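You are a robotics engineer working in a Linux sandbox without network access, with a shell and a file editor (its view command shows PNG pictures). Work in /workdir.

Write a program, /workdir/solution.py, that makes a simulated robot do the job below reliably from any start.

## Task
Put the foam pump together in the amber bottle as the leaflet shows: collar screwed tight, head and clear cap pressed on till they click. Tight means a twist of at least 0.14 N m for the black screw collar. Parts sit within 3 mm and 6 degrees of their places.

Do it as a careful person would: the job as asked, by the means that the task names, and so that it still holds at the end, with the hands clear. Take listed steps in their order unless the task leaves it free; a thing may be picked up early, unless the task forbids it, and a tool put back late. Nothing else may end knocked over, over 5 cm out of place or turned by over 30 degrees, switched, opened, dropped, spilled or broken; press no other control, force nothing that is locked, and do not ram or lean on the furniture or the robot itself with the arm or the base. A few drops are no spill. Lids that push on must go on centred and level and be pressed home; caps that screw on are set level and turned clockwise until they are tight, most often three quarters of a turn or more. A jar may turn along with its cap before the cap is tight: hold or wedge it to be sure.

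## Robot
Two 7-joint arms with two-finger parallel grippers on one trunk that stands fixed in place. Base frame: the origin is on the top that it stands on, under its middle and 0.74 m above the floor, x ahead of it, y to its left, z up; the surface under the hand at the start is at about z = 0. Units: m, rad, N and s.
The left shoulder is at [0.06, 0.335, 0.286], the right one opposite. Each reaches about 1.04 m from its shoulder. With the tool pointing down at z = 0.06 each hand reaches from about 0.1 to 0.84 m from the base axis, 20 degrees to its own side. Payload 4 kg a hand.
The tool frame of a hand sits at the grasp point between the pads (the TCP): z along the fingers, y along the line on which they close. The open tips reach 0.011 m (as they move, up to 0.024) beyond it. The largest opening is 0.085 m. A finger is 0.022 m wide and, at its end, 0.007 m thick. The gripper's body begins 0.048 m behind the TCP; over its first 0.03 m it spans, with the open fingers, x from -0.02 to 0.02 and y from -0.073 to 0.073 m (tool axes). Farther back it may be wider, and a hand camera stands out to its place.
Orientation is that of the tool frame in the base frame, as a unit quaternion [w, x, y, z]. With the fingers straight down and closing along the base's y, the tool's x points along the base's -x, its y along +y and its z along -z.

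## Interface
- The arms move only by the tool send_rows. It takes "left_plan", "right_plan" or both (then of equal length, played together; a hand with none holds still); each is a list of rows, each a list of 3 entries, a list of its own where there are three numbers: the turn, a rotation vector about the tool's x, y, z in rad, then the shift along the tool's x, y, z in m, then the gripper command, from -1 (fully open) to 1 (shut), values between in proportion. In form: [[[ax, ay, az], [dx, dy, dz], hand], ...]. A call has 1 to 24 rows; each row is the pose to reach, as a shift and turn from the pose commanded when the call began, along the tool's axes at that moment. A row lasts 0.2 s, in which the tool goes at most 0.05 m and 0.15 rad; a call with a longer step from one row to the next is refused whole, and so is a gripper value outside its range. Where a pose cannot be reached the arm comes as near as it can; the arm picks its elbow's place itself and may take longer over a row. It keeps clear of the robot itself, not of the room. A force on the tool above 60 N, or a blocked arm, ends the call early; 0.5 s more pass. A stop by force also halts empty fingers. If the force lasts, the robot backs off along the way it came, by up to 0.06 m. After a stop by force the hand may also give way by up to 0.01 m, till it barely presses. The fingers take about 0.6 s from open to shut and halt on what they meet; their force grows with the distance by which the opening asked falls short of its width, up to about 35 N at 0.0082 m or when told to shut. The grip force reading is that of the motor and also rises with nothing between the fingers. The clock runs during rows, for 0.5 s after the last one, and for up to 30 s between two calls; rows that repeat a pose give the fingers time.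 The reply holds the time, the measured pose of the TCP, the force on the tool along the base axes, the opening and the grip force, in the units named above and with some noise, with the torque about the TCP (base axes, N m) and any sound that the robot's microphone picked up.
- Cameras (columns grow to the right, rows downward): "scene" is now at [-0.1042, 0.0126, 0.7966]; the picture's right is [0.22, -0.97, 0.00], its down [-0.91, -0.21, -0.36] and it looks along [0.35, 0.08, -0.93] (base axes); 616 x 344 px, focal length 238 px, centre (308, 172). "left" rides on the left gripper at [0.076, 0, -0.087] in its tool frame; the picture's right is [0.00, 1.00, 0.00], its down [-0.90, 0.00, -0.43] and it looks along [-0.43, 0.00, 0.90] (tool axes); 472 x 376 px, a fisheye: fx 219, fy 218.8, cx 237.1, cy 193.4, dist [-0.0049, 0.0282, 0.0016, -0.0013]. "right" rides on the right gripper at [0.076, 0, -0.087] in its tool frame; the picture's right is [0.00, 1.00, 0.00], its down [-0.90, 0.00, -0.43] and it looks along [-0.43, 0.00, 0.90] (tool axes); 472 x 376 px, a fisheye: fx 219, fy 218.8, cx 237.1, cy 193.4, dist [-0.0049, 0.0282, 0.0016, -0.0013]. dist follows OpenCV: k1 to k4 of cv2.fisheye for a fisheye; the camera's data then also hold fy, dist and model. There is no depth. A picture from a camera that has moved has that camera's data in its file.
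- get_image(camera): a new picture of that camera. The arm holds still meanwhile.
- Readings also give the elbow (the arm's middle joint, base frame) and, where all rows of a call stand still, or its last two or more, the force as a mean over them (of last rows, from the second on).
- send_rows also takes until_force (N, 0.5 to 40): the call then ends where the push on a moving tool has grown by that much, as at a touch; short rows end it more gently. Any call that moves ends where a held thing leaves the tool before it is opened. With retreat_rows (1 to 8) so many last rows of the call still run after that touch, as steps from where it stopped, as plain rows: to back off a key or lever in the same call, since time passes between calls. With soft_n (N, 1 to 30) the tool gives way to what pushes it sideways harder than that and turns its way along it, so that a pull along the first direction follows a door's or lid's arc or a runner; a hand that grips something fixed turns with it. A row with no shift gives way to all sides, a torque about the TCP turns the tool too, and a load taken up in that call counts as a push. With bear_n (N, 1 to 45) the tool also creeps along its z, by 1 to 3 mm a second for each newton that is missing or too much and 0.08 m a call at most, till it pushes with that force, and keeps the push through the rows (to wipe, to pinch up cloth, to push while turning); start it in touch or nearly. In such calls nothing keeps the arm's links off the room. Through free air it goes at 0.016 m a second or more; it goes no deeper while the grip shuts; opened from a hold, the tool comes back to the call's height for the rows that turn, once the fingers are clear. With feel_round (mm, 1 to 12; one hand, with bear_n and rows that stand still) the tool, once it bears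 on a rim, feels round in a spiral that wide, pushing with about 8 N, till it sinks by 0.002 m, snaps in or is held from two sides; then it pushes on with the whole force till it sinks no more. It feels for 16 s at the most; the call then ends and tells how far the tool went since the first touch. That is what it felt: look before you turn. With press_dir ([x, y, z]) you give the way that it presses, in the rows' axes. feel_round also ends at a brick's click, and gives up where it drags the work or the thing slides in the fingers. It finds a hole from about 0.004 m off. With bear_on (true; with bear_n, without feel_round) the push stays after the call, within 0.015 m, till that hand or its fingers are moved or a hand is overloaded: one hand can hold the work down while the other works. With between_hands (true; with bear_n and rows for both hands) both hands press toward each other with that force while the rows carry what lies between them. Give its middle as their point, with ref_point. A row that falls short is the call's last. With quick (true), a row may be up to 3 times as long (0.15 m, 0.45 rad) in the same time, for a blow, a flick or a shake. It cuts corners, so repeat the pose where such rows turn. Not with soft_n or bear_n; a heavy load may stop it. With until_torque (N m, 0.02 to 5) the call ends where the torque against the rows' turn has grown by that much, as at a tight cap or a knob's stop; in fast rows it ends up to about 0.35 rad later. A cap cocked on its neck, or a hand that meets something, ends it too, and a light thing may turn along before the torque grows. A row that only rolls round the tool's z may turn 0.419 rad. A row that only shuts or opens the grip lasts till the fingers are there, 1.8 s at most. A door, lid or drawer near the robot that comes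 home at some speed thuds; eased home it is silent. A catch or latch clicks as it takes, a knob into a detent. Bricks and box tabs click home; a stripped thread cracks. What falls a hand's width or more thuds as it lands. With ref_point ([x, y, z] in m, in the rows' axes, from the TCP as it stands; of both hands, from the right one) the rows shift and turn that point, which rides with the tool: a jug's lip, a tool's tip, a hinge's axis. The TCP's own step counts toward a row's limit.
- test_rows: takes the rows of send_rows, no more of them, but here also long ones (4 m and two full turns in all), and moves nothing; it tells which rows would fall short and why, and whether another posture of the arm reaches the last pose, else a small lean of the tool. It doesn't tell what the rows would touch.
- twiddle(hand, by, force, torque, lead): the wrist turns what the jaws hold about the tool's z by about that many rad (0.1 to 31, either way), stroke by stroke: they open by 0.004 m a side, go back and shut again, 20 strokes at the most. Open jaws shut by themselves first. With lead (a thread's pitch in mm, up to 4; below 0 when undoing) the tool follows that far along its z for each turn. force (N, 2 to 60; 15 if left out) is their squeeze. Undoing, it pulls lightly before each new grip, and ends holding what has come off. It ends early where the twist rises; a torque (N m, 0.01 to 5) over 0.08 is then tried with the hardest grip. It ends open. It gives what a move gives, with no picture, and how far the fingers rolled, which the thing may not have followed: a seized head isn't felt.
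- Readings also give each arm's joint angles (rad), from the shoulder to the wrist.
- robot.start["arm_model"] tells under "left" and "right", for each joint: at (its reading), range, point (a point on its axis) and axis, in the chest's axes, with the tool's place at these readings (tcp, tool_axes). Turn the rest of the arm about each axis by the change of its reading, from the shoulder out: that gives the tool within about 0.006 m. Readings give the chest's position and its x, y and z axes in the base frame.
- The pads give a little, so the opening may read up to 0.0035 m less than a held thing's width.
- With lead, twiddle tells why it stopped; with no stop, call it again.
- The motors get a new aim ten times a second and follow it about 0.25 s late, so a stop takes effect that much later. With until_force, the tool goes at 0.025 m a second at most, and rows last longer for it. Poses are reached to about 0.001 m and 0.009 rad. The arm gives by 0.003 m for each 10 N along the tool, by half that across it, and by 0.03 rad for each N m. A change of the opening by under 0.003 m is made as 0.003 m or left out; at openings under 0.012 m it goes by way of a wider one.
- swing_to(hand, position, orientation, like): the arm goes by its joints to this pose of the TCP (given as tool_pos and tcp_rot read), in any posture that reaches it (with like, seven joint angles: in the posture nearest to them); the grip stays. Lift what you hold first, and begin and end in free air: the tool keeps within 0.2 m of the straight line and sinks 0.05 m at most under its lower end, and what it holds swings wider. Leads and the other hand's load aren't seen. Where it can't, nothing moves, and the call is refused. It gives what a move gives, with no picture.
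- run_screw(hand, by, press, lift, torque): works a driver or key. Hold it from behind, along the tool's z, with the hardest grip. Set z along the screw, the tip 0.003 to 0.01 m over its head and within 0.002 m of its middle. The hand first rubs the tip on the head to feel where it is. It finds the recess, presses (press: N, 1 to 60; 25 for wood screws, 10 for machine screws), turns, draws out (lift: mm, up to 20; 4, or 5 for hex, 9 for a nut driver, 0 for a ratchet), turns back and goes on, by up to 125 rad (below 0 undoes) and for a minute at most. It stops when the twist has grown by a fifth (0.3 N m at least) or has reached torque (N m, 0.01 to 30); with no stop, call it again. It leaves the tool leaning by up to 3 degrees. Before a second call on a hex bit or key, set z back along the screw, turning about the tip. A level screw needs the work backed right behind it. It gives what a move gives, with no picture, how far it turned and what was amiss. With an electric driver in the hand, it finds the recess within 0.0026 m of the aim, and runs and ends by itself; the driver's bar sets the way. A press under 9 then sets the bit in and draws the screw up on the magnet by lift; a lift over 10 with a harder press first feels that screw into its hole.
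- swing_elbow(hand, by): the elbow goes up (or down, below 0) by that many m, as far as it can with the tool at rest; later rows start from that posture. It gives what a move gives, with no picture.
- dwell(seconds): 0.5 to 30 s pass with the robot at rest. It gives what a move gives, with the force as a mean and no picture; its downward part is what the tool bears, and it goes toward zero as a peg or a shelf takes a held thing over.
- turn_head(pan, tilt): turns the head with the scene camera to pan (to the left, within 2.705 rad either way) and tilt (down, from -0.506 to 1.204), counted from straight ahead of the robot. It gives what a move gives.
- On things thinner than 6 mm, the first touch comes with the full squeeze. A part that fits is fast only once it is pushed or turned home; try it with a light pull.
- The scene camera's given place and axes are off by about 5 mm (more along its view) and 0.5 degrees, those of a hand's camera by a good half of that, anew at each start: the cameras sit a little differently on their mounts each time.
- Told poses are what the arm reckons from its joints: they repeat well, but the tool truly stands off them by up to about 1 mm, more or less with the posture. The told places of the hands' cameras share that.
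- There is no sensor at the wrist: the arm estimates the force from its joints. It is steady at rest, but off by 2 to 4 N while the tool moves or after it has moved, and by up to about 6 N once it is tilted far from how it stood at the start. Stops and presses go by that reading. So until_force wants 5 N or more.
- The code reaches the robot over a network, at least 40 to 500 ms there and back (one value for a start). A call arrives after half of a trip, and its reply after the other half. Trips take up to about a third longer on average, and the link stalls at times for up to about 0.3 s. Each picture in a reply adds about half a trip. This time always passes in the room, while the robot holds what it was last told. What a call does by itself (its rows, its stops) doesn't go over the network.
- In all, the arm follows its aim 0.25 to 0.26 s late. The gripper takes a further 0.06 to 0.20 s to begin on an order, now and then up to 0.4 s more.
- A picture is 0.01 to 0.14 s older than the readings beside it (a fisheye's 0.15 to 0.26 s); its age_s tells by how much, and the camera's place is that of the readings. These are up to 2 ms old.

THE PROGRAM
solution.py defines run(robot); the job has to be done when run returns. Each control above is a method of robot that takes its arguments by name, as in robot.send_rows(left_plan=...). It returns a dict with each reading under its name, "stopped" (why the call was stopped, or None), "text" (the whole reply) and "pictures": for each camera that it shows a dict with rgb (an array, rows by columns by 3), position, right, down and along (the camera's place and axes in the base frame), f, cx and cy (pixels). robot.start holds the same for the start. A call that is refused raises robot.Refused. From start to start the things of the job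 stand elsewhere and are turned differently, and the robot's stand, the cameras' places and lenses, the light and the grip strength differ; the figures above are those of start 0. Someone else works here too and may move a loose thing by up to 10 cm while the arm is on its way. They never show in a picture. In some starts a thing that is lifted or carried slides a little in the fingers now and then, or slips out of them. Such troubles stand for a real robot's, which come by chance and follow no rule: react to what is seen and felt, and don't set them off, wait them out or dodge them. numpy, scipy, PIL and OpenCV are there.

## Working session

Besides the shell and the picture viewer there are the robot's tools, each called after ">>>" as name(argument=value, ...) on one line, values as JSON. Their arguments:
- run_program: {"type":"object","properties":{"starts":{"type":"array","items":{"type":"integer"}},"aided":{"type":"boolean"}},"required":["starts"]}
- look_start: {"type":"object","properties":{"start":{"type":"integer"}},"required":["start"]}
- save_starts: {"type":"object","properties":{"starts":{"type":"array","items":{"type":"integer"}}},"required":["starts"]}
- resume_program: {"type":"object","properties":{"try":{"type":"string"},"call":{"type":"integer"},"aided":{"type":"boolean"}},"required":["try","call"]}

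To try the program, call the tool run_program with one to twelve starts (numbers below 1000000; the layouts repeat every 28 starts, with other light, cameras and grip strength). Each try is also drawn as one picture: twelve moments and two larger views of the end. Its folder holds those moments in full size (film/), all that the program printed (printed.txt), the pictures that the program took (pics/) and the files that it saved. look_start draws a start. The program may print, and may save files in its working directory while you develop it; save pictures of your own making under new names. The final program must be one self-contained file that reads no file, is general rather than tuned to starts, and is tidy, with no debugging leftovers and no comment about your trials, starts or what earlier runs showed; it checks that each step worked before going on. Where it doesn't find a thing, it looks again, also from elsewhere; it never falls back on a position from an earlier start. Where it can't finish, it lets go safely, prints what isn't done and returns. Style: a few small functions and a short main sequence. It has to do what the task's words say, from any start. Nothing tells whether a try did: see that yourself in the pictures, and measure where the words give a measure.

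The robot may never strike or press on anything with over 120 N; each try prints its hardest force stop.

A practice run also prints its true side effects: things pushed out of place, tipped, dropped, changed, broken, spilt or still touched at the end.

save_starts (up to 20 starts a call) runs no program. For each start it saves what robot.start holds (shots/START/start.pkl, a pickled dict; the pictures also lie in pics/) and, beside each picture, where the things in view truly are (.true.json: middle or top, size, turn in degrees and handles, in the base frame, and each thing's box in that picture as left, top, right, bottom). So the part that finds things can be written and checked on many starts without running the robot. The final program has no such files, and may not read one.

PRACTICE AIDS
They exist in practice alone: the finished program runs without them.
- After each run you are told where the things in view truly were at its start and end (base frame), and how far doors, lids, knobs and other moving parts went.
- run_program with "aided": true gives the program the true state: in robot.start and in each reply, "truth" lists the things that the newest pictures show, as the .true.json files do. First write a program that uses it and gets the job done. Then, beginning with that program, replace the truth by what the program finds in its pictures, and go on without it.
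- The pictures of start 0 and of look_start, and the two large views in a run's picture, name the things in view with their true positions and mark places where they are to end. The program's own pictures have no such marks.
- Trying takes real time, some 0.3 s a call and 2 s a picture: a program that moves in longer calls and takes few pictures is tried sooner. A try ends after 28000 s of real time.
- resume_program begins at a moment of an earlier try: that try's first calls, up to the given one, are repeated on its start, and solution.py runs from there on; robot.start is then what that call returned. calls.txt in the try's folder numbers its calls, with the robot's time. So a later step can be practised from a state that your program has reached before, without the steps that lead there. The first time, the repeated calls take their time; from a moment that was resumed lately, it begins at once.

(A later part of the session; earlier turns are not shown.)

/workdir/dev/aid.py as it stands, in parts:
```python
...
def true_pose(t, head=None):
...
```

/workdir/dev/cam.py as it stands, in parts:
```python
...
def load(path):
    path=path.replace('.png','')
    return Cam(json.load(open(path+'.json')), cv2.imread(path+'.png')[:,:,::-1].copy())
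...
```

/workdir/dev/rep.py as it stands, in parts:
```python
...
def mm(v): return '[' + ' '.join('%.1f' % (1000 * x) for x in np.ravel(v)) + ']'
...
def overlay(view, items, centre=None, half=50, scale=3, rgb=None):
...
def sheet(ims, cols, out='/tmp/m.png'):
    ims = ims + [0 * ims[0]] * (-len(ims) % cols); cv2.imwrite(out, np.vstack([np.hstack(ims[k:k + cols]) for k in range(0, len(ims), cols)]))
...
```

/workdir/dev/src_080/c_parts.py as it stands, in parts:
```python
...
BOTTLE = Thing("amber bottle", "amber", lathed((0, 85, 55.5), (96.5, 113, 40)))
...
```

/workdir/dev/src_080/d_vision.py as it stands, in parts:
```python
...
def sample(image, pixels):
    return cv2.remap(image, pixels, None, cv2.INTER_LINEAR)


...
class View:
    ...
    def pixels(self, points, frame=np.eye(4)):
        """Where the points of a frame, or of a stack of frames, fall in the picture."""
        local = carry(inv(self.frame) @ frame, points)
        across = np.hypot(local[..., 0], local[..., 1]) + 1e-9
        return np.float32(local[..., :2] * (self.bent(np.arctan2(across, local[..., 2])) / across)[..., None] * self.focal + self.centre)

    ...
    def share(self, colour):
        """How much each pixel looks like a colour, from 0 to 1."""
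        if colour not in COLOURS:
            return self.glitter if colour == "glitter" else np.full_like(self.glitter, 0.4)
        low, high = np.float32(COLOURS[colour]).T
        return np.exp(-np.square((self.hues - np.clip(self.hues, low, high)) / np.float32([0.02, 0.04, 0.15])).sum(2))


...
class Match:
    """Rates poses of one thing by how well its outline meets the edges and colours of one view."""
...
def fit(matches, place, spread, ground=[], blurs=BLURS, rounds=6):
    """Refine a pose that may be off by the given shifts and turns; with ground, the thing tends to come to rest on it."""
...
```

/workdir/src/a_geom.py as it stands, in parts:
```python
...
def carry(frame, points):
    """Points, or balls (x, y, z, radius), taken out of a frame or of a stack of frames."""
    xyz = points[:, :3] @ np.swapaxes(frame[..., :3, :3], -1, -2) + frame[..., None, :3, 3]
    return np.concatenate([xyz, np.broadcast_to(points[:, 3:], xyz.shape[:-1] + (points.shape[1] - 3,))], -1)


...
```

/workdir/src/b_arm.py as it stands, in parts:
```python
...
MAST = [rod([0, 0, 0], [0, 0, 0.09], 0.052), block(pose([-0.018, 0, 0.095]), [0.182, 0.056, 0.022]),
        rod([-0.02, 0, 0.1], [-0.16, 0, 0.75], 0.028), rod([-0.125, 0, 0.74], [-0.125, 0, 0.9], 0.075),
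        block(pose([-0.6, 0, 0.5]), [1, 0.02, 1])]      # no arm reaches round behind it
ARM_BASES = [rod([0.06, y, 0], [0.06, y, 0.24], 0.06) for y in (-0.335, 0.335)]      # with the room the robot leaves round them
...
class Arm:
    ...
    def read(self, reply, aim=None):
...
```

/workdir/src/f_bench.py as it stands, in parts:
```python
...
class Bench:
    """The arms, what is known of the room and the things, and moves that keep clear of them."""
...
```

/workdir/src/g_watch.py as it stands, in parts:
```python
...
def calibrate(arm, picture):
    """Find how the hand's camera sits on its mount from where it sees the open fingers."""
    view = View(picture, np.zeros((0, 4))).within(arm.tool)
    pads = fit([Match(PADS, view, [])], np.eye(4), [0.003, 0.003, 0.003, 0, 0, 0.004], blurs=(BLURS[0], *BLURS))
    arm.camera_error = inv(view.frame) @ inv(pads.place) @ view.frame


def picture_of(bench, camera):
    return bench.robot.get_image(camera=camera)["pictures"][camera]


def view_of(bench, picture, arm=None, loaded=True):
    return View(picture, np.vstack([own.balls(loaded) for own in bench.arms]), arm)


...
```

>>> run_program(starts=[234,262,290,318,236,239,256,261,267,241,242,243], aided=true)

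```text
start 234: the program ran to its end; ended at 1601 s after 570 calls; force stops 0; side effects: none; picture: runs/082_start234/film.png
truly, at the start (base frame, m): amber bottle middle [0.121, -0.206, 0.057], turned -51.0 degrees; neck seal middle [0.183, -0.351, 0.026], turned -47.0 degrees; pump barrel middle [0.385, -0.45, 0.072], turned -47.0 degrees; pump spring middle [0.231, -0.402, 0.035], turned -47.0 degrees; teal piston middle [0.241, -0.327, 0.035], turned -39.0 degrees; yellow gauze insert middle [0.278, -0.453, 0.031], turned -47.0 degrees; black screw collar middle [0.29, -0.348, 0.028], turned -47.0 degrees; white pump head middle [0.38, -0.539, 0.015], turned -23.0 degrees; clear dust cap middle [0.337, -0.399, 0.036], turned -47.0 degrees; leaflet middle [0.312, -0.025, 0.133], turned -39.0 degrees; pump drying board middle [0.284, -0.4, 0.047], turned -47.0 degrees
truly, at the end (base frame, m): amber bottle middle [0.119, -0.205, 0.057], turned -52.0 degrees; black screw collar middle [0.119, -0.205, 0.119], turned -45.0 degrees; white pump head middle [0.116, -0.208, 0.161], turned -48.0 degrees; clear dust cap middle [0.119, -0.205, 0.156], turned -164.0 degrees; leaflet middle [0.312, -0.025, 0.133], turned -39.0 degrees
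The pump is put together.
calls 570 t 1600.4 cpu 193

start 262: the program ran to its end; ended at 1435 s after 504 calls; force stops 0; side effects: none; picture: runs/082_start262/film.png
truly, at the start (base frame, m): amber bottle middle [0.121, -0.206, 0.057], turned -51.0 degrees; neck seal middle [0.183, -0.351, 0.026], turned -47.0 degrees; pump barrel middle [0.385, -0.45, 0.072], turned -47.0 degrees; pump spring middle [0.231, -0.402, 0.035], turned -47.0 degrees; teal piston middle [0.241, -0.327, 0.035], turned -39.0 degrees; black screw collar middle [0.29, -0.348, 0.028], turned -47.0 degrees; white pump head middle [0.38, -0.539, 0.015], turned -23.0 degrees; clear dust cap middle [0.337, -0.399, 0.036], turned -47.0 degrees; leaflet middle [0.312, -0.025, 0.133], turned -39.0 degrees; pump drying board middle [0.284, -0.4, 0.047], turned -47.0 degrees
truly, at the end (base frame, m): amber bottle middle [0.118, -0.205, 0.057], turned -52.0 degrees; black screw collar middle [0.118, -0.205, 0.119], turned -6.0 degrees; white pump head middle [0.115, -0.208, 0.161], turned -57.0 degrees; clear dust cap middle [0.118, -0.205, 0.156], turned 179.0 degrees; leaflet middle [0.312, -0.025, 0.133], turned -39.0 degrees
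The pump is put together.
calls 504 t 1435.1 cpu 174

start 290: the program ran to its end; ended at 1554 s after 597 calls; force stops 0; side effects: none; picture: runs/082_start290/film.png
truly, at the start (base frame, m): amber bottle middle [0.121, -0.206, 0.057], turned -51.0 degrees; neck seal middle [0.183, -0.351, 0.026], turned -47.0 degrees; pump barrel middle [0.385, -0.45, 0.072], turned -47.0 degrees; pump spring middle [0.231, -0.402, 0.035], turned -47.0 degrees; teal piston middle [0.241, -0.327, 0.035], turned -39.0 degrees; black screw collar middle [0.29, -0.348, 0.028], turned -47.0 degrees; white pump head middle [0.38, -0.539, 0.015], turned -23.0 degrees; clear dust cap middle [0.337, -0.399, 0.036], turned -47.0 degrees; leaflet middle [0.312, -0.025, 0.133], turned -39.0 degrees; pump drying board middle [0.284, -0.4, 0.047], turned -47.0 degrees
truly, at the end (base frame, m): amber bottle middle [0.119, -0.206, 0.057], turned -51.0 degrees; black screw collar middle [0.119, -0.206, 0.119], turned -174.0 degrees; white pump head middle [0.116, -0.209, 0.161], turned -47.0 degrees; clear dust cap middle [0.119, -0.206, 0.156], turned -1.0 degrees; leaflet middle [0.312, -0.025, 0.133], turned -39.0 degrees
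pump barrel: it slipped out of the fingers
The pump is put together.
calls 597 t 1554.0 cpu 193

start 318: the program ran to its end; ended at 44 s after 18 calls; force stops 0; side effects: none; picture: runs/082_start318/film.png
truly, at the start (base frame, m): amber bottle middle [0.121, -0.206, 0.057], turned -51.0 degrees; neck seal middle [0.183, -0.351, 0.026], turned -47.0 degrees; pump barrel middle [0.385, -0.45, 0.072], turned -47.0 degrees; pump spring middle [0.231, -0.402, 0.035], turned -47.0 degrees; teal piston middle [0.241, -0.327, 0.035], turned -39.0 degrees; yellow gauze insert middle [0.278, -0.453, 0.031], turned -47.0 degrees; black screw collar middle [0.29, -0.348, 0.028], turned -47.0 degrees; white pump head middle [0.38, -0.539, 0.015], turned -23.0 degrees; clear dust cap middle [0.337, -0.399, 0.036], turned -47.0 degrees; pump drying board middle [0.284, -0.4, 0.047], turned -47.0 degrees; leaflet middle [0.312, -0.025, 0.133], turned -39.0 degrees
truly, at the end (base frame, m): amber bottle middle [0.121, -0.206, 0.057], turned -51.0 degrees; neck seal middle [0.183, -0.351, 0.026], turned -47.0 degrees; pump barrel middle [0.385, -0.45, 0.072], turned -47.0 degrees; pump spring middle [0.231, -0.402, 0.035], turned -47.0 degrees; teal piston middle [0.241, -0.327, 0.035], turned -39.0 degrees; yellow gauze insert middle [0.278, -0.453, 0.031], turned -47.0 degrees; black screw collar middle [0.29, -0.348, 0.028], turned -47.0 degrees; white pump head middle [0.38, -0.539, 0.015], turned -23.0 degrees; clear dust cap middle [0.337, -0.399, 0.036], turned -47.0 degrees; pump drying board middle [0.284, -0.4, 0.047], turned -47.0 degrees; leaflet middle [0.312, -0.025, 0.133], turned -39.0 degrees
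Stopped: the table, the leaflet, the board and the bottle are not all in sight
Not done: neck seal, pump barrel, pump spring, teal piston, black screw collar, yellow gauze insert, white pump head, clear dust cap
calls 18 t 43.2 cpu 19

start 236: the program ran to its end; ended at 1100 s after 430 calls; force stops 0; side effects: none; picture: runs/082_start236/film.png
truly, at the start (base frame, m): amber bottle middle [0.166, -0.204, 0.057], turned -27.0 degrees; neck seal middle [0.19, -0.35, 0.026], turned -40.0 degrees; pump barrel middle [0.403, -0.422, 0.072], turned -40.0 degrees; pump spring middle [0.244, -0.395, 0.035], turned -40.0 degrees; teal piston middle [0.268, -0.266, 0.035], turned -13.0 degrees; yellow gauze insert middle [0.298, -0.439, 0.031], turned -40.0 degrees; black screw collar middle [0.295, -0.333, 0.028], turned -40.0 degrees; white pump head middle [0.437, -0.551, 0.011], turned -15.0 degrees; clear dust cap middle [0.349, -0.378, 0.036], turned -40.0 degrees; leaflet middle [0.267, 0.049, 0.133], turned -32.0 degrees; pump drying board middle [0.297, -0.386, 0.047], turned -40.0 degrees
truly, at the end (base frame, m): amber bottle middle [0.167, -0.203, 0.057], turned -29.0 degrees; black screw collar middle [0.167, -0.203, 0.119], turned -102.0 degrees; white pump head middle [0.166, -0.206, 0.161], turned -27.0 degrees; clear dust cap middle [0.167, -0.203, 0.156], turned 45.0 degrees; leaflet middle [0.267, 0.049, 0.133], turned -32.0 degrees
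The pump is put together.
calls 430 t 1100.0 cpu 142

start 239: the program ran to its end; ended at 1794 s after 621 calls; force stops 0; side effects: none; picture: runs/082_start239/film.png
truly, at the start (base frame, m): amber bottle middle [0.163, -0.221, 0.057], turned -42.0 degrees; neck seal middle [0.202, -0.335, 0.026], turned -48.0 degrees; pump barrel middle [0.424, -0.419, 0.017], turned -171.0 degrees; pump spring middle [0.248, -0.388, 0.035], turned -48.0 degrees; teal piston middle [0.281, -0.266, 0.035], turned -84.0 degrees; yellow gauze insert middle [0.295, -0.44, 0.031], turned -48.0 degrees; black screw collar middle [0.308, -0.334, 0.028], turned -48.0 degrees; white pump head middle [0.346, -0.461, 0.02], turned 77.0 degrees; clear dust cap middle [0.355, -0.387, 0.036], turned -48.0 degrees; leaflet middle [0.333, -0.001, 0.133], turned -38.0 degrees; pump drying board middle [0.301, -0.387, 0.047], turned -48.0 degrees
truly, at the end (base frame, m): amber bottle middle [0.164, -0.221, 0.057], turned -39.0 degrees; black screw collar middle [0.164, -0.221, 0.119], turned 106.0 degrees; white pump head middle [0.162, -0.224, 0.161], turned -39.0 degrees; clear dust cap middle [0.164, -0.221, 0.156], turned -160.0 degrees; leaflet middle [0.333, -0.001, 0.133], turned -38.0 degrees
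white pump head: it slipped out of the fingers
white pump head: it slipped out of the fingers
white pump head: neither hand can get at it
white pump head: the white pump head is no longer where it was
The pump is put together.
calls 621 t 1794.0 cpu 284

start 256: the program ran to its end; ended at 1677 s after 669 calls; force stops 0; side effects: none; picture: runs/082_start256/film.png
truly, at the start (base frame, m): amber bottle middle [0.176, -0.236, 0.057], turned -37.0 degrees; neck seal middle [0.196, -0.348, 0.026], turned -44.0 degrees; pump barrel middle [0.472, -0.42, 0.012], turned -11.0 degrees; pump spring middle [0.247, -0.396, 0.035], turned -44.0 degrees; teal piston middle [0.342, -0.469, 0.035], turned -26.0 degrees; yellow gauze insert middle [0.297, -0.444, 0.031], turned -44.0 degrees; black screw collar middle [0.302, -0.338, 0.028], turned -44.0 degrees; white pump head middle [0.385, -0.558, 0.015], turned -38.0 degrees; clear dust cap middle [0.353, -0.386, 0.036], turned -44.0 degrees; pump drying board middle [0.3, -0.391, 0.047], turned -44.0 degrees; leaflet middle [0.205, 0.073, 0.133], turned -40.0 degrees
truly, at the end (base frame, m): amber bottle middle [0.174, -0.237, 0.057], turned -42.0 degrees; black screw collar middle [0.174, -0.237, 0.119], turned -111.0 degrees; white pump head middle [0.172, -0.239, 0.161], turned -34.0 degrees; clear dust cap middle [0.174, -0.237, 0.156], turned -165.0 degrees; leaflet middle [0.205, 0.073, 0.133], turned -40.0 degrees
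The pump is put together.
calls 669 t 1676.8 cpu 196

start 261: the program ran to its end; ended at 1498 s after 614 calls; force stops 0; side effects: none; picture: runs/082_start261/film.png
truly, at the start (base frame, m): amber bottle middle [0.159, -0.229, 0.057], turned -50.0 degrees; neck seal middle [0.205, -0.357, 0.026], turned -39.0 degrees; pump barrel middle [0.489, -0.403, 0.012], turned -145.0 degrees; pump spring middle [0.259, -0.401, 0.035], turned -39.0 degrees; teal piston middle [0.245, -0.309, 0.035], turned -60.0 degrees; yellow gauze insert middle [0.314, -0.445, 0.031], turned -39.0 degrees; black screw collar middle [0.31, -0.339, 0.028], turned -39.0 degrees; white pump head middle [0.359, -0.511, 0.02], turned 125.0 degrees; clear dust cap middle [0.364, -0.383, 0.036], turned -39.0 degrees; leaflet middle [0.319, -0.018, 0.133], turned -43.0 degrees; pump drying board middle [0.312, -0.392, 0.047], turned -39.0 degrees
truly, at the end (base frame, m): amber bottle middle [0.158, -0.227, 0.057], turned -51.0 degrees; black screw collar middle [0.158, -0.227, 0.119], turned -32.0 degrees; white pump head middle [0.155, -0.228, 0.161], turned -58.0 degrees; clear dust cap middle [0.158, -0.227, 0.156], turned -177.0 degrees; leaflet middle [0.319, -0.018, 0.133], turned -43.0 degrees
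clear dust cap: it slipped out of the fingers
clear dust cap: it does not go in
The pump is put together.
calls 614 t 1497.4 cpu 159

start 267: the program ran to its end; ended at 1287 s after 432 calls; force stops 0; side effects: none; picture: runs/082_start267/film.png
truly, at the start (base frame, m): amber bottle middle [0.163, -0.221, 0.057], turned -42.0 degrees; neck seal middle [0.202, -0.335, 0.026], turned -48.0 degrees; pump barrel middle [0.424, -0.419, 0.017], turned -171.0 degrees; pump spring middle [0.248, -0.388, 0.035], turned -48.0 degrees; teal piston middle [0.281, -0.266, 0.035], turned -84.0 degrees; yellow gauze insert middle [0.295, -0.44, 0.031], turned -48.0 degrees; black screw collar middle [0.308, -0.334, 0.028], turned -48.0 degrees; white pump head middle [0.346, -0.461, 0.02], turned 77.0 degrees; clear dust cap middle [0.355, -0.387, 0.036], turned -48.0 degrees; leaflet middle [0.333, -0.001, 0.133], turned -38.0 degrees; pump drying board middle [0.301, -0.387, 0.047], turned -48.0 degrees
truly, at the end (base frame, m): amber bottle middle [0.162, -0.22, 0.057], turned -39.0 degrees; black screw collar middle [0.162, -0.22, 0.119], turned -66.0 degrees; white pump head middle [0.16, -0.222, 0.161], turned -38.0 degrees; clear dust cap middle [0.162, -0.22, 0.156], turned -165.0 degrees; leaflet middle [0.333, -0.001, 0.133], turned -38.0 degrees
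The pump is put together.
calls 432 t 1286.8 cpu 145

start 241: the program ran to its end; ended at 1225 s after 458 calls; force stops 0; side effects: none; picture: runs/082_start241/film.png
truly, at the start (base frame, m): amber bottle middle [0.156, 0.174, 0.057], turned -57.0 degrees; neck seal middle [0.112, 0.015, 0.026], turned -90.0 degrees; pump barrel middle [0.135, -0.195, 0.02], turned -132.0 degrees; pump spring middle [0.112, -0.055, 0.035], turned -90.0 degrees; teal piston middle [0.269, 0.07, 0.009], turned -32.0 degrees; yellow gauze insert middle [0.112, -0.125, 0.031], turned -90.0 degrees; black screw collar middle [0.247, -0.045, 0.023], turned -86.0 degrees; white pump head middle [0.063, -0.243, 0.011], turned -151.0 degrees; clear dust cap middle [0.192, -0.125, 0.036], turned -90.0 degrees; leaflet middle [0.448, 0.166, 0.133], turned -79.0 degrees; pump drying board middle [0.152, -0.09, 0.047], turned -90.0 degrees
truly, at the end (base frame, m): amber bottle middle [0.156, 0.175, 0.057], turned -58.0 degrees; black screw collar middle [0.156, 0.174, 0.119], turned -74.0 degrees; white pump head middle [0.154, 0.173, 0.161], turned -56.0 degrees; clear dust cap middle [0.156, 0.174, 0.156], turned -46.0 degrees
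The pump is put together.
calls 458 t 1225.2 cpu 145

start 242: the program ran to its end; ended at 1346 s after 480 calls; force stops 0; side effects: none; picture: runs/082_start242/film.png
truly, at the start (base frame, m): amber bottle middle [0.195, 0.173, 0.057], turned -65.0 degrees; neck seal middle [0.112, 0.015, 0.026], turned -90.0 degrees; pump barrel middle [0.221, -0.224, 0.017], turned 132.0 degrees; pump spring middle [0.112, -0.055, 0.035], turned -90.0 degrees; teal piston middle [0.188, 0.101, 0.01], turned 7.0 degrees; yellow gauze insert middle [0.112, -0.125, 0.031], turned -90.0 degrees; black screw collar middle [0.212, -0.02, 0.028], turned -114.0 degrees; white pump head middle [0.085, -0.227, 0.019], turned -76.0 degrees; clear dust cap middle [0.192, -0.125, 0.036], turned -90.0 degrees; leaflet middle [0.446, 0.271, 0.133], turned -84.0 degrees
truly, at the end (base frame, m): amber bottle middle [0.196, 0.172, 0.057], turned -62.0 degrees; teal piston middle [0.196, 0.173, 0.134], turned 66.0 degrees; black screw collar middle [0.196, 0.172, 0.119], turned 180.0 degrees; white pump head middle [0.193, 0.171, 0.161], turned -63.0 degrees; clear dust cap middle [0.196, 0.172, 0.156], turned -60.0 degrees
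The pump is put together.
calls 480 t 1345.4 cpu 148

start 243: the program ran to its end; ended at 1421 s after 584 calls; force stops 0; side effects: none; picture: runs/082_start243/film.png
truly, at the start (base frame, m): amber bottle middle [0.197, 0.152, 0.057], turned -123.0 degrees; neck seal middle [0.112, 0.015, 0.026], turned -90.0 degrees; pump barrel middle [0.192, -0.195, 0.072], turned -90.0 degrees; pump spring middle [0.112, -0.055, 0.035], turned -90.0 degrees; teal piston middle [0.22, 0.098, 0.009], turned -4.0 degrees; yellow gauze insert middle [0.112, -0.125, 0.031], turned -90.0 degrees; black screw collar middle [0.192, -0.055, 0.028], turned -90.0 degrees; white pump head middle [0.057, -0.156, 0.011], turned -177.0 degrees; clear dust cap middle [0.192, -0.125, 0.036], turned -90.0 degrees; leaflet middle [0.435, 0.272, 0.133], turned -89.0 degrees; pump drying board middle [0.152, -0.09, 0.047], turned -90.0 degrees
truly, at the end (base frame, m): amber bottle middle [0.196, 0.149, 0.057], turned -125.0 degrees; teal piston middle [0.195, 0.149, 0.134], turned -143.0 degrees; black screw collar middle [0.196, 0.149, 0.119], turned -150.0 degrees; white pump head middle [0.193, 0.151, 0.161], turned -124.0 degrees; clear dust cap middle [0.196, 0.149, 0.156], turned -177.0 degrees; leaflet middle [0.435, 0.272, 0.133], turned -89.0 degrees
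white pump head: it is not in its place
clear dust cap: it has turned in the fingers
The pump is put together.
calls 584 t 1420.5 cpu 161
```

```bash
cd /workdir; cat runs/082_start318/log.txt | cut -c1-400; ls runs/082_start318 runs/082_start318/pics | head -60
```

```text
  18    43  TROUBLE the table, the leaflet, the board and the bottle are not all in sight
  18    43 scan_room  ->  q0.75/1336 q0.45/2525 q0.17/1549 q0.06/496 q0.03/986 q0.03/1303 ? ? cpu 18.1
  18    43 withdraw  
  18    43 END cpu 19
runs/082_start318:
calls.txt
film
film.png
log.txt
pics
printed.txt
records.pkl
solution.py

runs/082_start318/pics:
000_left.json
000_left.png
000_right.json
000_right.png
000_scene.json
000_scene.png
002_scene.json
002_scene.png
004_scene.json
004_scene.png
006_scene.json
006_scene.png
009_scene.json
009_scene.png
011_scene.json
011_scene.png
013_scene.json
013_scene.png
015_scene.json
015_scene.png
017_scene.json
017_scene.png
019_scene.json
019_scene.png
```

```bash
cd /workdir; for d in runs/082_start*; do echo "== $d"; grep -E 'label err|swivel|heard|TROUBLE' $d/log.txt | cut -c1-170; done
```

```text
== runs/082_start234
 419  1180     heard snap
 443  1247   label err 1.0 calls 15 angle 53.1 head-bottle -53 bottle -52 piston -63 head [0.115, -0.205, 0.161] tilt 1
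 457  1280   swivel  ->  q0.23/855 53.1 head-bottle 0 bottle -52 piston -9 head [0.116, -0.207, 0.161] tilt 1 cpu 0.6
 472  1335   label err 1.0 calls 11 angle 4.7 head-bottle 0 bottle -52 piston -9 head [0.116, -0.207, 0.161] tilt 1
 486  1374   swivel  ->  q0.21/859 4.7 head-bottle 4 bottle -52 piston -5 head [0.116, -0.208, 0.161] tilt 1 cpu 0.5
 499  1438   label err 1.0 calls 6 angle -3.0 head-bottle 4 bottle -52 piston -5 head [0.116, -0.208, 0.161] tilt 1
 557  1567     heard snap
== runs/082_start236
 360   942     heard snap
 371   968   label err -3.0 calls 5 angle -1.7 head-bottle 2 bottle -29 piston -104 head [0.166, -0.206, 0.161] tilt 0
 419  1057     heard snap
== runs/082_start239
 313   891   TROUBLE it slipped out of the fingers
 337   991   TROUBLE it slipped out of the fingers
 383  1136  TROUBLE neither hand can get at it
 402  1212    TROUBLE the white pump head is no longer where it was
 490  1450     heard snap
 502  1479   label err 2.0 calls 6 angle 140.6 head-bottle -137 bottle -39 piston -140 head [0.164, -0.218, 0.161] tilt 1
 514  1503   swivel  ->  q0.20/862 140.6 head-bottle -67 bottle -39 piston -71 head [0.161, -0.22, 0.161] tilt 1 cpu 0.8
 527  1547   label err -1.0 calls 2 angle 67.1 head-bottle -67 bottle -39 piston -71 head [0.161, -0.22, 0.161] tilt 1
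 541  1585   swivel  ->  q0.20/854 67.1 head-bottle 0 bottle -39 piston -3 head [0.162, -0.223, 0.161] tilt 0 cpu 0.5
 553  1629   label err 1.0 calls 8 angle 2.2 head-bottle 0 bottle -39 piston -3 head [0.162, -0.223, 0.161] tilt 0
 612  1764     heard snap
== runs/082_start241
 371  1014     heard snap
 379  1034   label err -0.0 calls 2 angle -20.8 head-bottle 21 bottle -58 piston -46 head [0.154, 0.173, 0.161] tilt 0
 391  1055   swivel  ->  q0.21/842 -20.8 head-bottle 1 bottle -58 piston -67 head [0.153, 0.173, 0.161] tilt 0 cpu 0.4
 397  1082   label err 1.0 calls 2 angle 3.0 head-bottle 1 bottle -58 piston -67 head [0.153, 0.173, 0.161] tilt 0
 449  1185     heard snap
== runs/082_start242
 351  1031     heard snap
 363  1062   label err -1.0 calls 5 angle 85.0 head-bottle -87 bottle -67 piston -25 head [0.193, 0.177, 0.161] tilt 1
 373  1081   swivel  ->  q0.19/847 85.0 head-bottle -74 bottle -67 piston -13 head [0.192, 0.176, 0.161] tilt 1 cpu 0.4
 379  1102   label err -0.0 calls 2 angle 74.6 head-bottle -74 bottle -67 piston -13 head [0.192, 0.176, 0.161] tilt 1
 391  1133   swivel  ->  q0.18/844 74.6 head-bottle -4 bottle -62 piston 62 head [0.193, 0.172, 0.161] tilt 1 cpu 0.4
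 397  1154   label err 0.0 calls 2 angle 5.5 head-bottle -4 bottle -62 piston 62 head [0.193, 0.172, 0.161] tilt 1
 409  1174   swivel  ->  q0.20/856 5.5 head-bottle 1 bottle -62 piston 68 head [0.193, 0.171, 0.161] tilt 0 cpu 0.4
 416  1189   label err 0.0 calls 2 angle 0.6 head-bottle 1 bottle -62 piston 68 head [0.193, 0.171, 0.161] tilt 0
 470  1302     heard snap
== runs/082_start243
 396   999  TROUBLE it is not in its place
 466  1122     heard snap
 480  1168   label err 2.0 calls 7 angle -171.3 head-bottle 171 bottle -125 piston 27 head [0.198, 0.147, 0.161] tilt 1
 496  1215   swivel  ->  q0.21/856 -171.3 head-bottle 0 bottle -125 piston -144 head [0.194, 0.151, 0.161] tilt 1 cpu 0.6
 505  1235   label err 4.0 calls 5 angle 1.5 head-bottle 0 bottle -125 piston -144 head [0.194, 0.151, 0.161] tilt 1
 528  1287   TROUBLE it has turned in the fingers
 574  1394     heard snap
== runs/082_start256
 444  1104     heard snap
 460  1152   label err 1.0 calls 10 angle 137.8 head-bottle -140 bottle -42 piston 88 head [0.174, -0.232, 0.161] tilt 1
 475  1187   swivel  ->  q0.23/848 137.8 head-bottle -72 bottle -42 piston 157 head [0.172, -0.234, 0.161] tilt 0 cpu 0.9
 491  1226   label err 0.0 calls 11 angle 69.1 head-bottle -72 bottle -42 piston 157 head [0.172, -0.234, 0.161] tilt 0
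 505  1257   swivel  ->  q0.19/854 69.1 head-bottle -2 bottle -42 piston -134 head [0.172, -0.238, 0.161] tilt 0 cpu 0.5
 520  1308   label err 0.0 calls 11 angle 5.8 head-bottle -2 bottle -42 piston -134 head [0.172, -0.238, 0.161] tilt 0
 534  1339   swivel  ->  q0.19/843 5.8 head-bottle 3 bottle -42 piston -129 head [0.172, -0.238, 0.161] tilt 0 cpu 0.4
 551  1399   label err 0.0 calls 12 angle -6.4 head-bottle 3 bottle -42 piston -129 head [0.172, -0.238, 0.161] tilt 0
 565  1424   swivel  ->  q0.19/849 -6.4 head-bottle -4 bottle -42 piston -136 head [0.172, -0.238, 0.161] tilt 1 cpu 0.4
 574  1451   label err 2.0 calls 5 angle 6.1 head-bottle -4 bottle -42 piston -136 head [0.172, -0.238, 0.161] tilt 1
 587  1480   swivel  ->  q0.20/832 6.1 head-bottle 2 bottle -42 piston -130 head [0.172, -0.238, 0.161] tilt 0 cpu 0.4
 598  1515   label err 0.0 calls 7 angle -0.9 head-bottle 2 bottle -42 piston -130 head [0.172, -0.238, 0.161] tilt 0
 656  1642     heard snap
== runs/082_start261
 349   979     heard snap
 365  1022   label err -1.0 calls 10 angle -12.3 head-bottle 12 bottle -51 piston -91 head [0.155, -0.23, 0.161] tilt 1
 379  1057   swivel  ->  q0.25/704 -12.3 head-bottle -1 bottle -51 piston -104 head [0.154, -0.229, 0.161] tilt 1 cpu 0.6
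 385  1070   label err -1.0 calls 2 angle 0.3 head-bottle -1 bottle -51 piston -104 head [0.154, -0.229, 0.161] tilt 1
 399  1110   TROUBLE it slipped out of the fingers
 544  1314   TROUBLE it does not go in
 606  1474     heard snap
== runs/082_start262
 399  1196     heard snap
 415  1231   label err 1.0 calls 9 angle 59.1 head-bottle -58 bottle -52 piston -51 head [0.116, -0.205, 0.161] tilt 1
 427  1255   swivel  ->  q0.21/836 59.1 head-bottle 2 bottle -52 piston 9 head [0.117, -0.208, 0.161] tilt 1 cpu 0.7
 440  1298   label err -0.0 calls 8 angle -1.9 head-bottle 2 bottle -52 piston 9 head [0.117, -0.208, 0.161] tilt 1
 496  1400     heard snap
== runs/082_start267
 346  1051     heard snap
 365  1109   label err -1.0 calls 10 angle -1.1 head-bottle 0 bottle -39 piston -28 head [0.161, -0.222, 0.161] tilt 1
 425  1268     heard snap
== runs/082_start290
  86   306     heard thud
  86   306   TROUBLE it slipped out of the fingers
 491  1267     heard snap
 508  1325   label err 1.0 calls 10 angle -13.2 head-bottle 14 bottle -51 piston -40 head [0.117, -0.208, 0.161] tilt 0
 522  1361   swivel  ->  q0.23/680 -13.2 head-bottle 1 bottle -51 piston -53 head [0.117, -0.208, 0.161] tilt 0 cpu 0.5
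 530  1387   label err 0.0 calls 2 angle -0.0 head-bottle 1 bottle -51 piston -53 head [0.117, -0.208, 0.161] tilt 0
 585  1510     heard snap
== runs/082_start318
  18    43  TROUBLE the table, the leaflet, the board and the bottle are not all in sight
```

```bash
cd /workdir; python3 - <<'E'
import cv2,numpy as np,glob
ims=[cv2.imread(f) for f in sorted(glob.glob('runs/082_start318/pics/0*_scene.png'))[1:]]
cv2.imwrite('/tmp/m.png',np.vstack([np.hstack(ims[k:k+3]) for k in (0,3,6)]))
E
cat runs/082_start318/pics/002_scene.json | head -c 600; grep -h scan_room runs/07[5789]*/log.txt runs/08*/log.txt | awk '{print $5,$6,$7,$8,$9,$10}' | awk '{print $4}' | sort | tr '\n' ' '
```

```text
{"position": [-0.1244, -0.0448, 0.7967], "right": [-0.7828, -0.6223, 0.0], "down": [-0.5799, 0.7294, -0.363], "along": [0.2259, -0.2842, -0.9318], "f": 281.6, "cx": 308.0, "cy": 172.0, "age_s": 0.039}q0.06/496 q0.15/416 q0.15/487 q0.17/422 q0.18/462 q0.19/414 q0.20/402 q0.21/424 q0.21/430 q0.21/467 q0.22/430 q0.23/359 q0.23/387 q0.23/390 q0.23/408 q0.23/408 q0.24/420 q0.24/479 q0.25/403 q0.26/397 q0.26/459 q0.26/487 q0.26/489 q0.27/381 q0.27/428 q0.27/457 q0.27/491 q0.28/393 q0.28/414 q0.28/455 q0.29/379 q0.29/400 q0.29/401 q0.29/441 q0.29/451 q0.29/490 q0.30/428 q0.30/438 q0.30/480 q0.30/480 q0.30/482 q0.30/486 q0.31/425 q0.31/460 q0.31/478 q0.31/489 q0.32/370 q0.32/378 q0.32/417 q0.32/424 q0.32/464 q0.32/466 q0.32/499 q0.33/378 q0.33/384 q0.33/396 q0.33/467 q0.35/360 q0.35/383 q0.35/419 q0.35/469 q0.35/480 q0.36/361 q0.36/434 q0.36/446 q0.37/377 q0.37/384 q0.37/400 q0.37/471 q0.37/481 
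```

View /tmp/m.png

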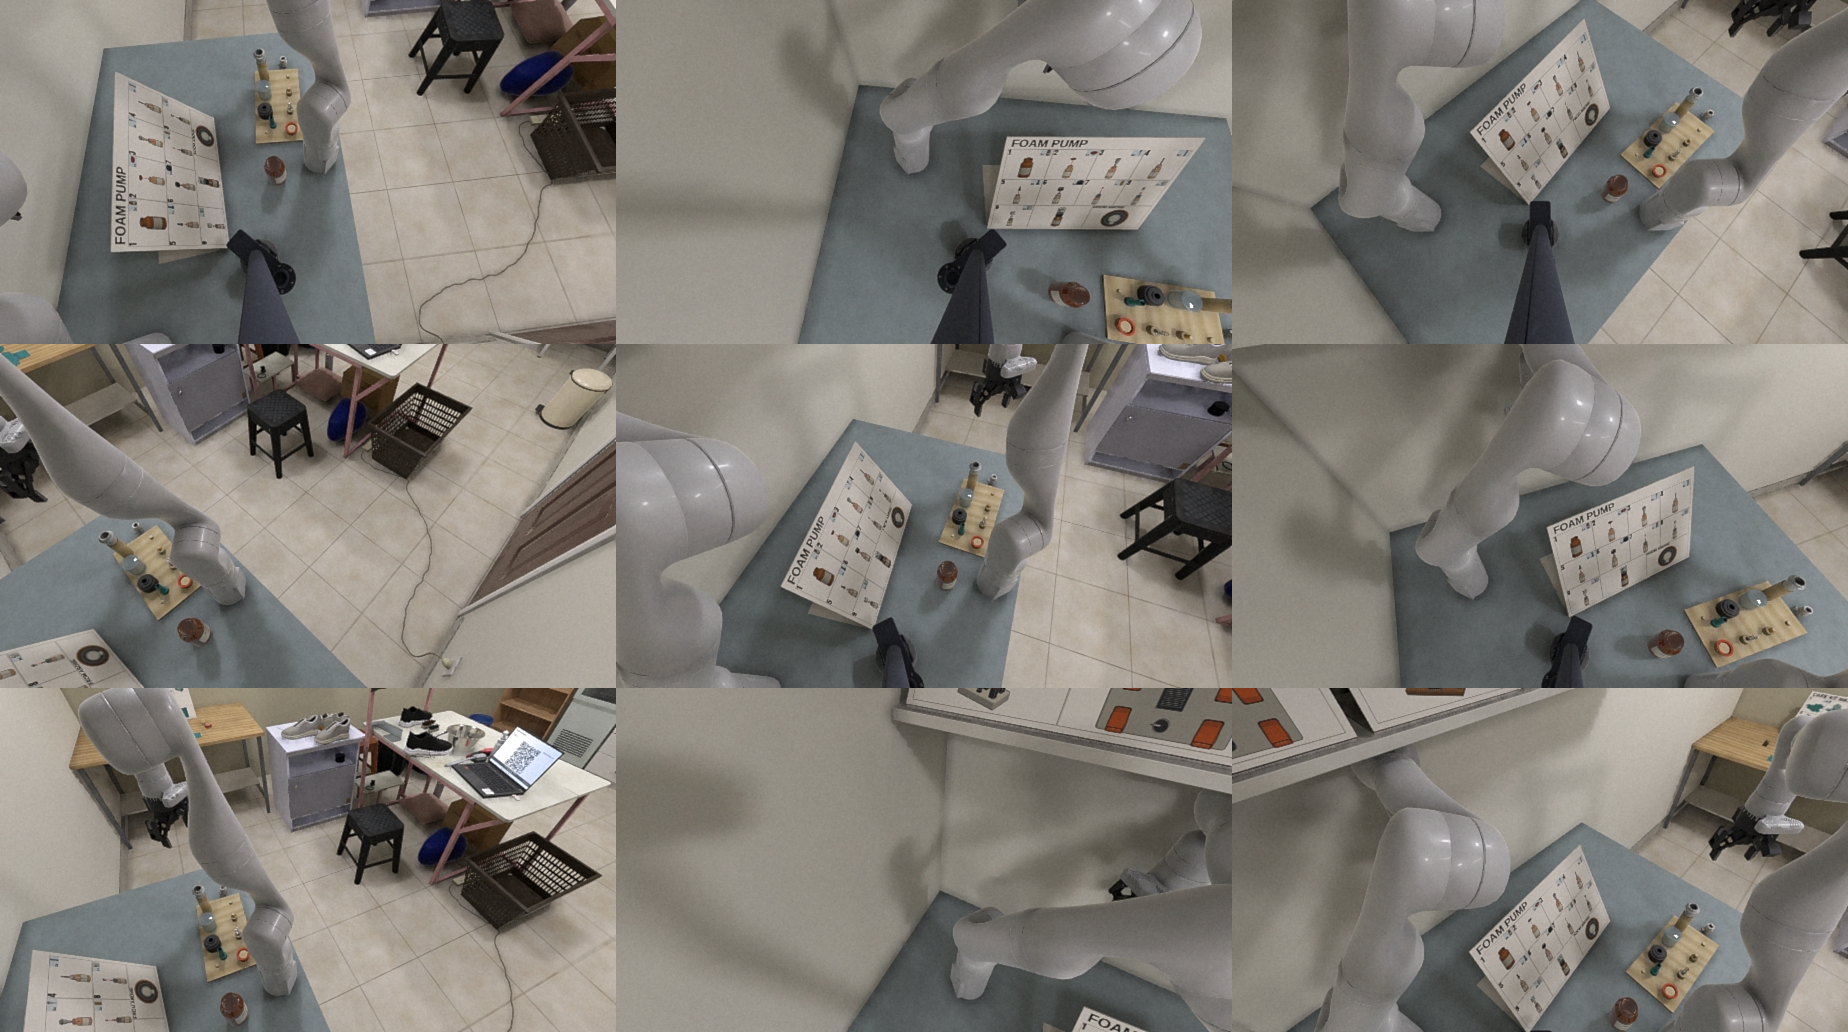

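```bash
cd /workdir; cat > dev/scan.py <<'E'
exec(open('/workdir/dev/rep.py').read())
import json
def loadpic(f):
    d=json.load(open(f[:-4]+'.json')); d['rgb']=cv2.imread(f)[:,:,::-1].copy(); return d
class Fake:
    def __init__(s,name):
        d='/workdir/runs/'+name; s.start=dict(pickle.load(open(d+'/records.pkl','rb'))['start'],pictures={k:loadpic(f'{d}/pics/000_{k}.png') for k in ('left','right','scene')})
        s.files=iter(sorted(glob.glob(d+'/pics/*_scene.png'))[1:])
    def turn_head(s,**k): pass
    def get_image(s,camera): return dict(pictures={camera:loadpic(next(s.files))})
def scanned(name):
    r=Fake(name); b=Bench(r)
    for arm in b.arms: calibrate(arm,r.start['pictures'][arm.side])
    return r,b,{t['name']:t for t in r.start['truth']}
E
cat > /tmp/s1.py <<'E'
exec(open('/workdir/dev/scan.py').read())
r,b,T=scanned('082_start318')
views=[view_of(b,picture_of(b,'scene')) for _ in range(9)]
true=true_pose(T[BOTTLE.name]); ims=[]
for v in views:
    m=Match(BOTTLE,v,MAST[:3]+ARM_BASES)
    f=fit([m],true,[.015,.015,0,0,0,0],blurs=(3.,3.,1.2)); u=v.pixels(np.array([[*true[:2,3],.07]]))[0]
    print(mm(f.place[:3,3]-true[:3,3]),'q%.2f/%d'%(f.quality,f.length),u, sample(v.hues,v.pixels(carry(f.place,np.array([[0,0,.09],[0,0,.1]])))[None])[0].ravel())
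    ims.append(np.vstack([overlay(v,[(BOTTLE,true),(BOTTLE,f.place)],true[:3,3]+.06*Z,35,3),overlay(v,[],true[:3,3]+.06*Z,35,3,rgb=np.uint8(255*np.dstack([v.share('amber')]*3)))]))
sheet(ims,9)
E
python3 /tmp/s1.py
```

```text
[6.1 -10.3 0.0] q0.23/168 [274.291 172.921] [ 0.306 -0.133 -0.525  0.294 -0.118 -0.535]Traceback (most recent call last):
  File "/tmp/s1.py", line 9, in <module>
    ims.append(np.vstack([overlay(v,[(BOTTLE,true),(BOTTLE,f.place)],true[:3,3]+.06*Z,35,3),overlay(v,[],true[:3,3]+.06*Z,35,3,rgb=np.uint8(255*np.dstack([v.share('amber')]*3)))]))
                          ~~~~~~~^^^^^^^^^^^^^^^^^^^^^^^^^^^^^^^^^^^^^^^^^^^^^^^^^^^^^^^^^^
  File "<string>", line 53, in overlay
AttributeError: 'View' object has no attribute 'rgb'
```

View /tmp/m.png

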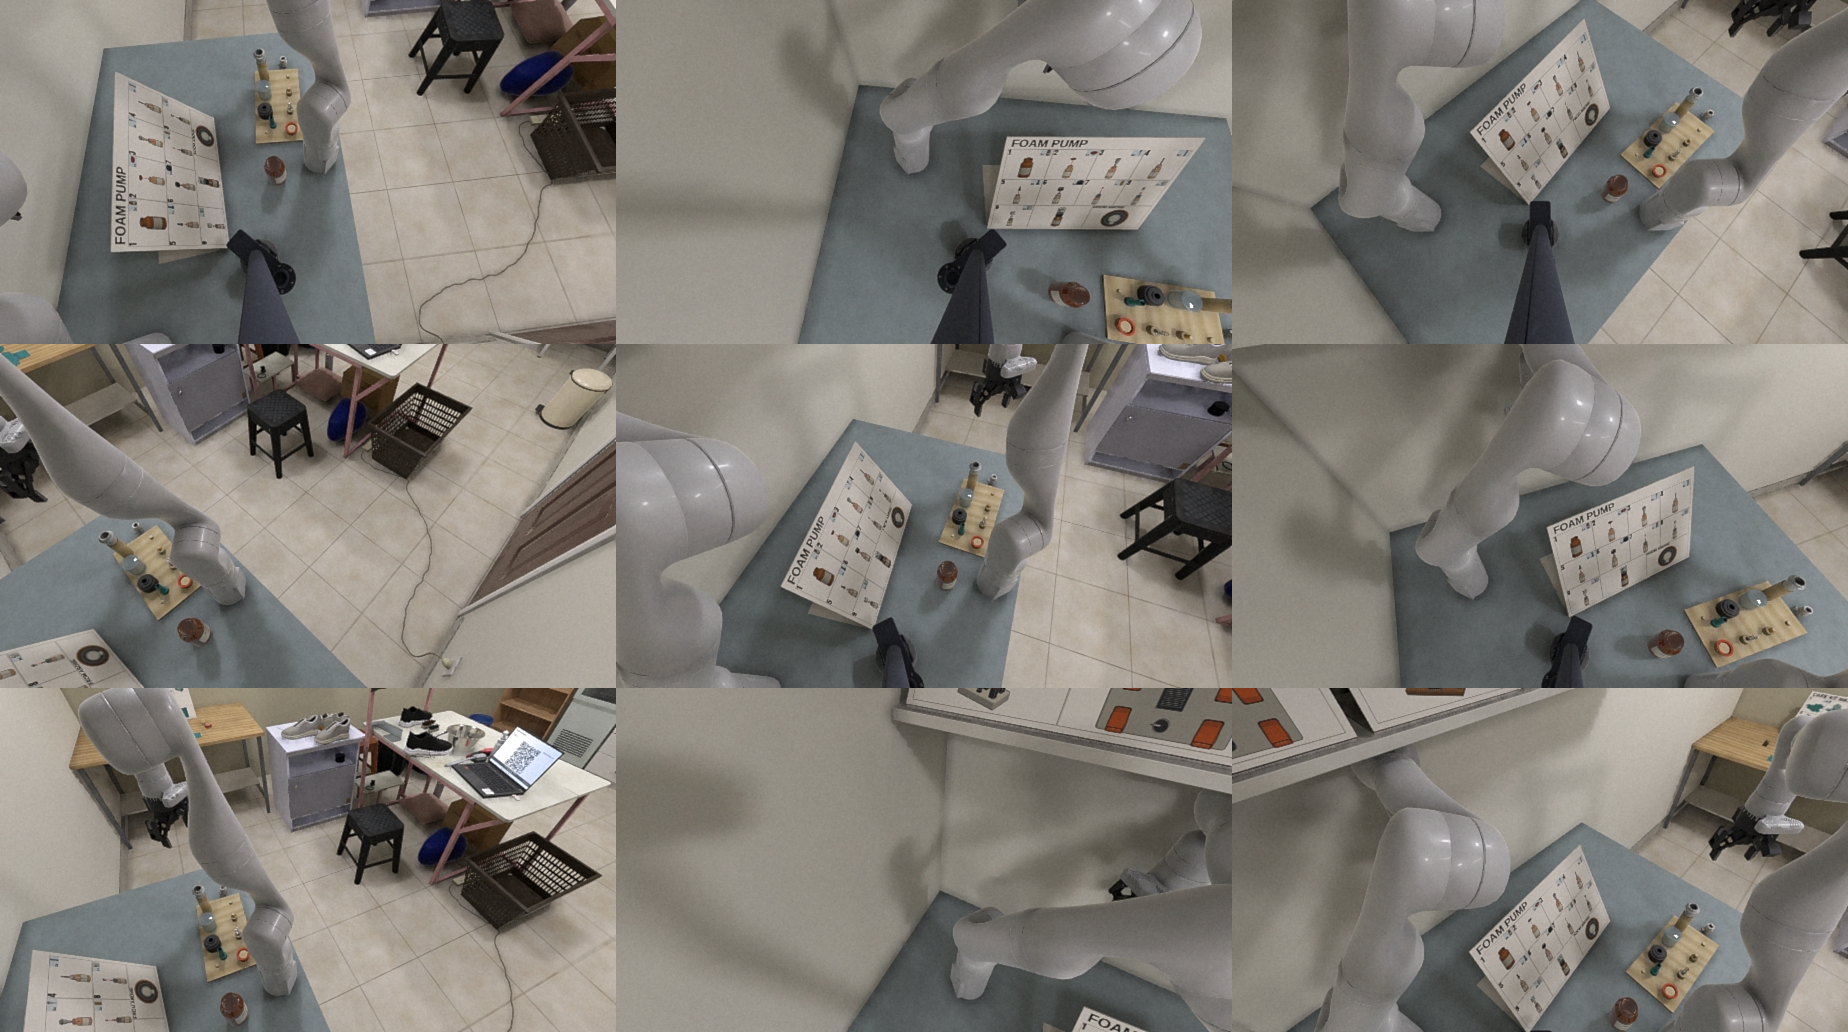

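```bash
cd /workdir; sed -i "s/^views=.*/pics=[picture_of(b,'scene') for _ in range(9)]; views=[view_of(b,p) for p in pics]\nfor v,p in zip(views,pics): v.rgb=p['rgb']/" /tmp/s1.py; python3 /tmp/s1.py
```

```text
[6.1 -10.3 0.0] q0.23/168 [274.291 172.921] [ 0.306 -0.133 -0.525  0.294 -0.118 -0.535]
[9.8 12.4 0.0] q0.28/159 [455.822 301.457] [ 0.338 -0.163 -0.645  0.322 -0.132 -0.633]
[13.4 0.4 0.0] q0.25/163 [383.923 192.085] [ 0.304 -0.123 -0.54   0.285 -0.112 -0.535]
[-3.1 -13.2 0.0] q0.29/161 [190.219 291.989] [ 0.328 -0.12  -0.666  0.309 -0.129 -0.673]
[12.3 -7.3 0.0] q0.20/164 [330.466 234.813] [ 0.247 -0.116 -0.461  0.255 -0.105 -0.524]
[14.5 5.7 0.0] q0.28/160 [436.47  305.996] [ 0.295 -0.133 -0.599  0.302 -0.118 -0.618]
[2.7 -14.5 0.0] q0.24/161 [230.859 325.228] [ 0.296 -0.107 -0.595  0.269 -0.116 -0.625]
[-28.0 11.1 0.0] q0.00/0 [538.701 650.589] [0. 0. 0. 0. 0. 0.]
[16.4 -2.2 0.0] q0.28/148 [392.919 331.188] [ 0.247 -0.122 -0.458  0.245 -0.119 -0.539]
```

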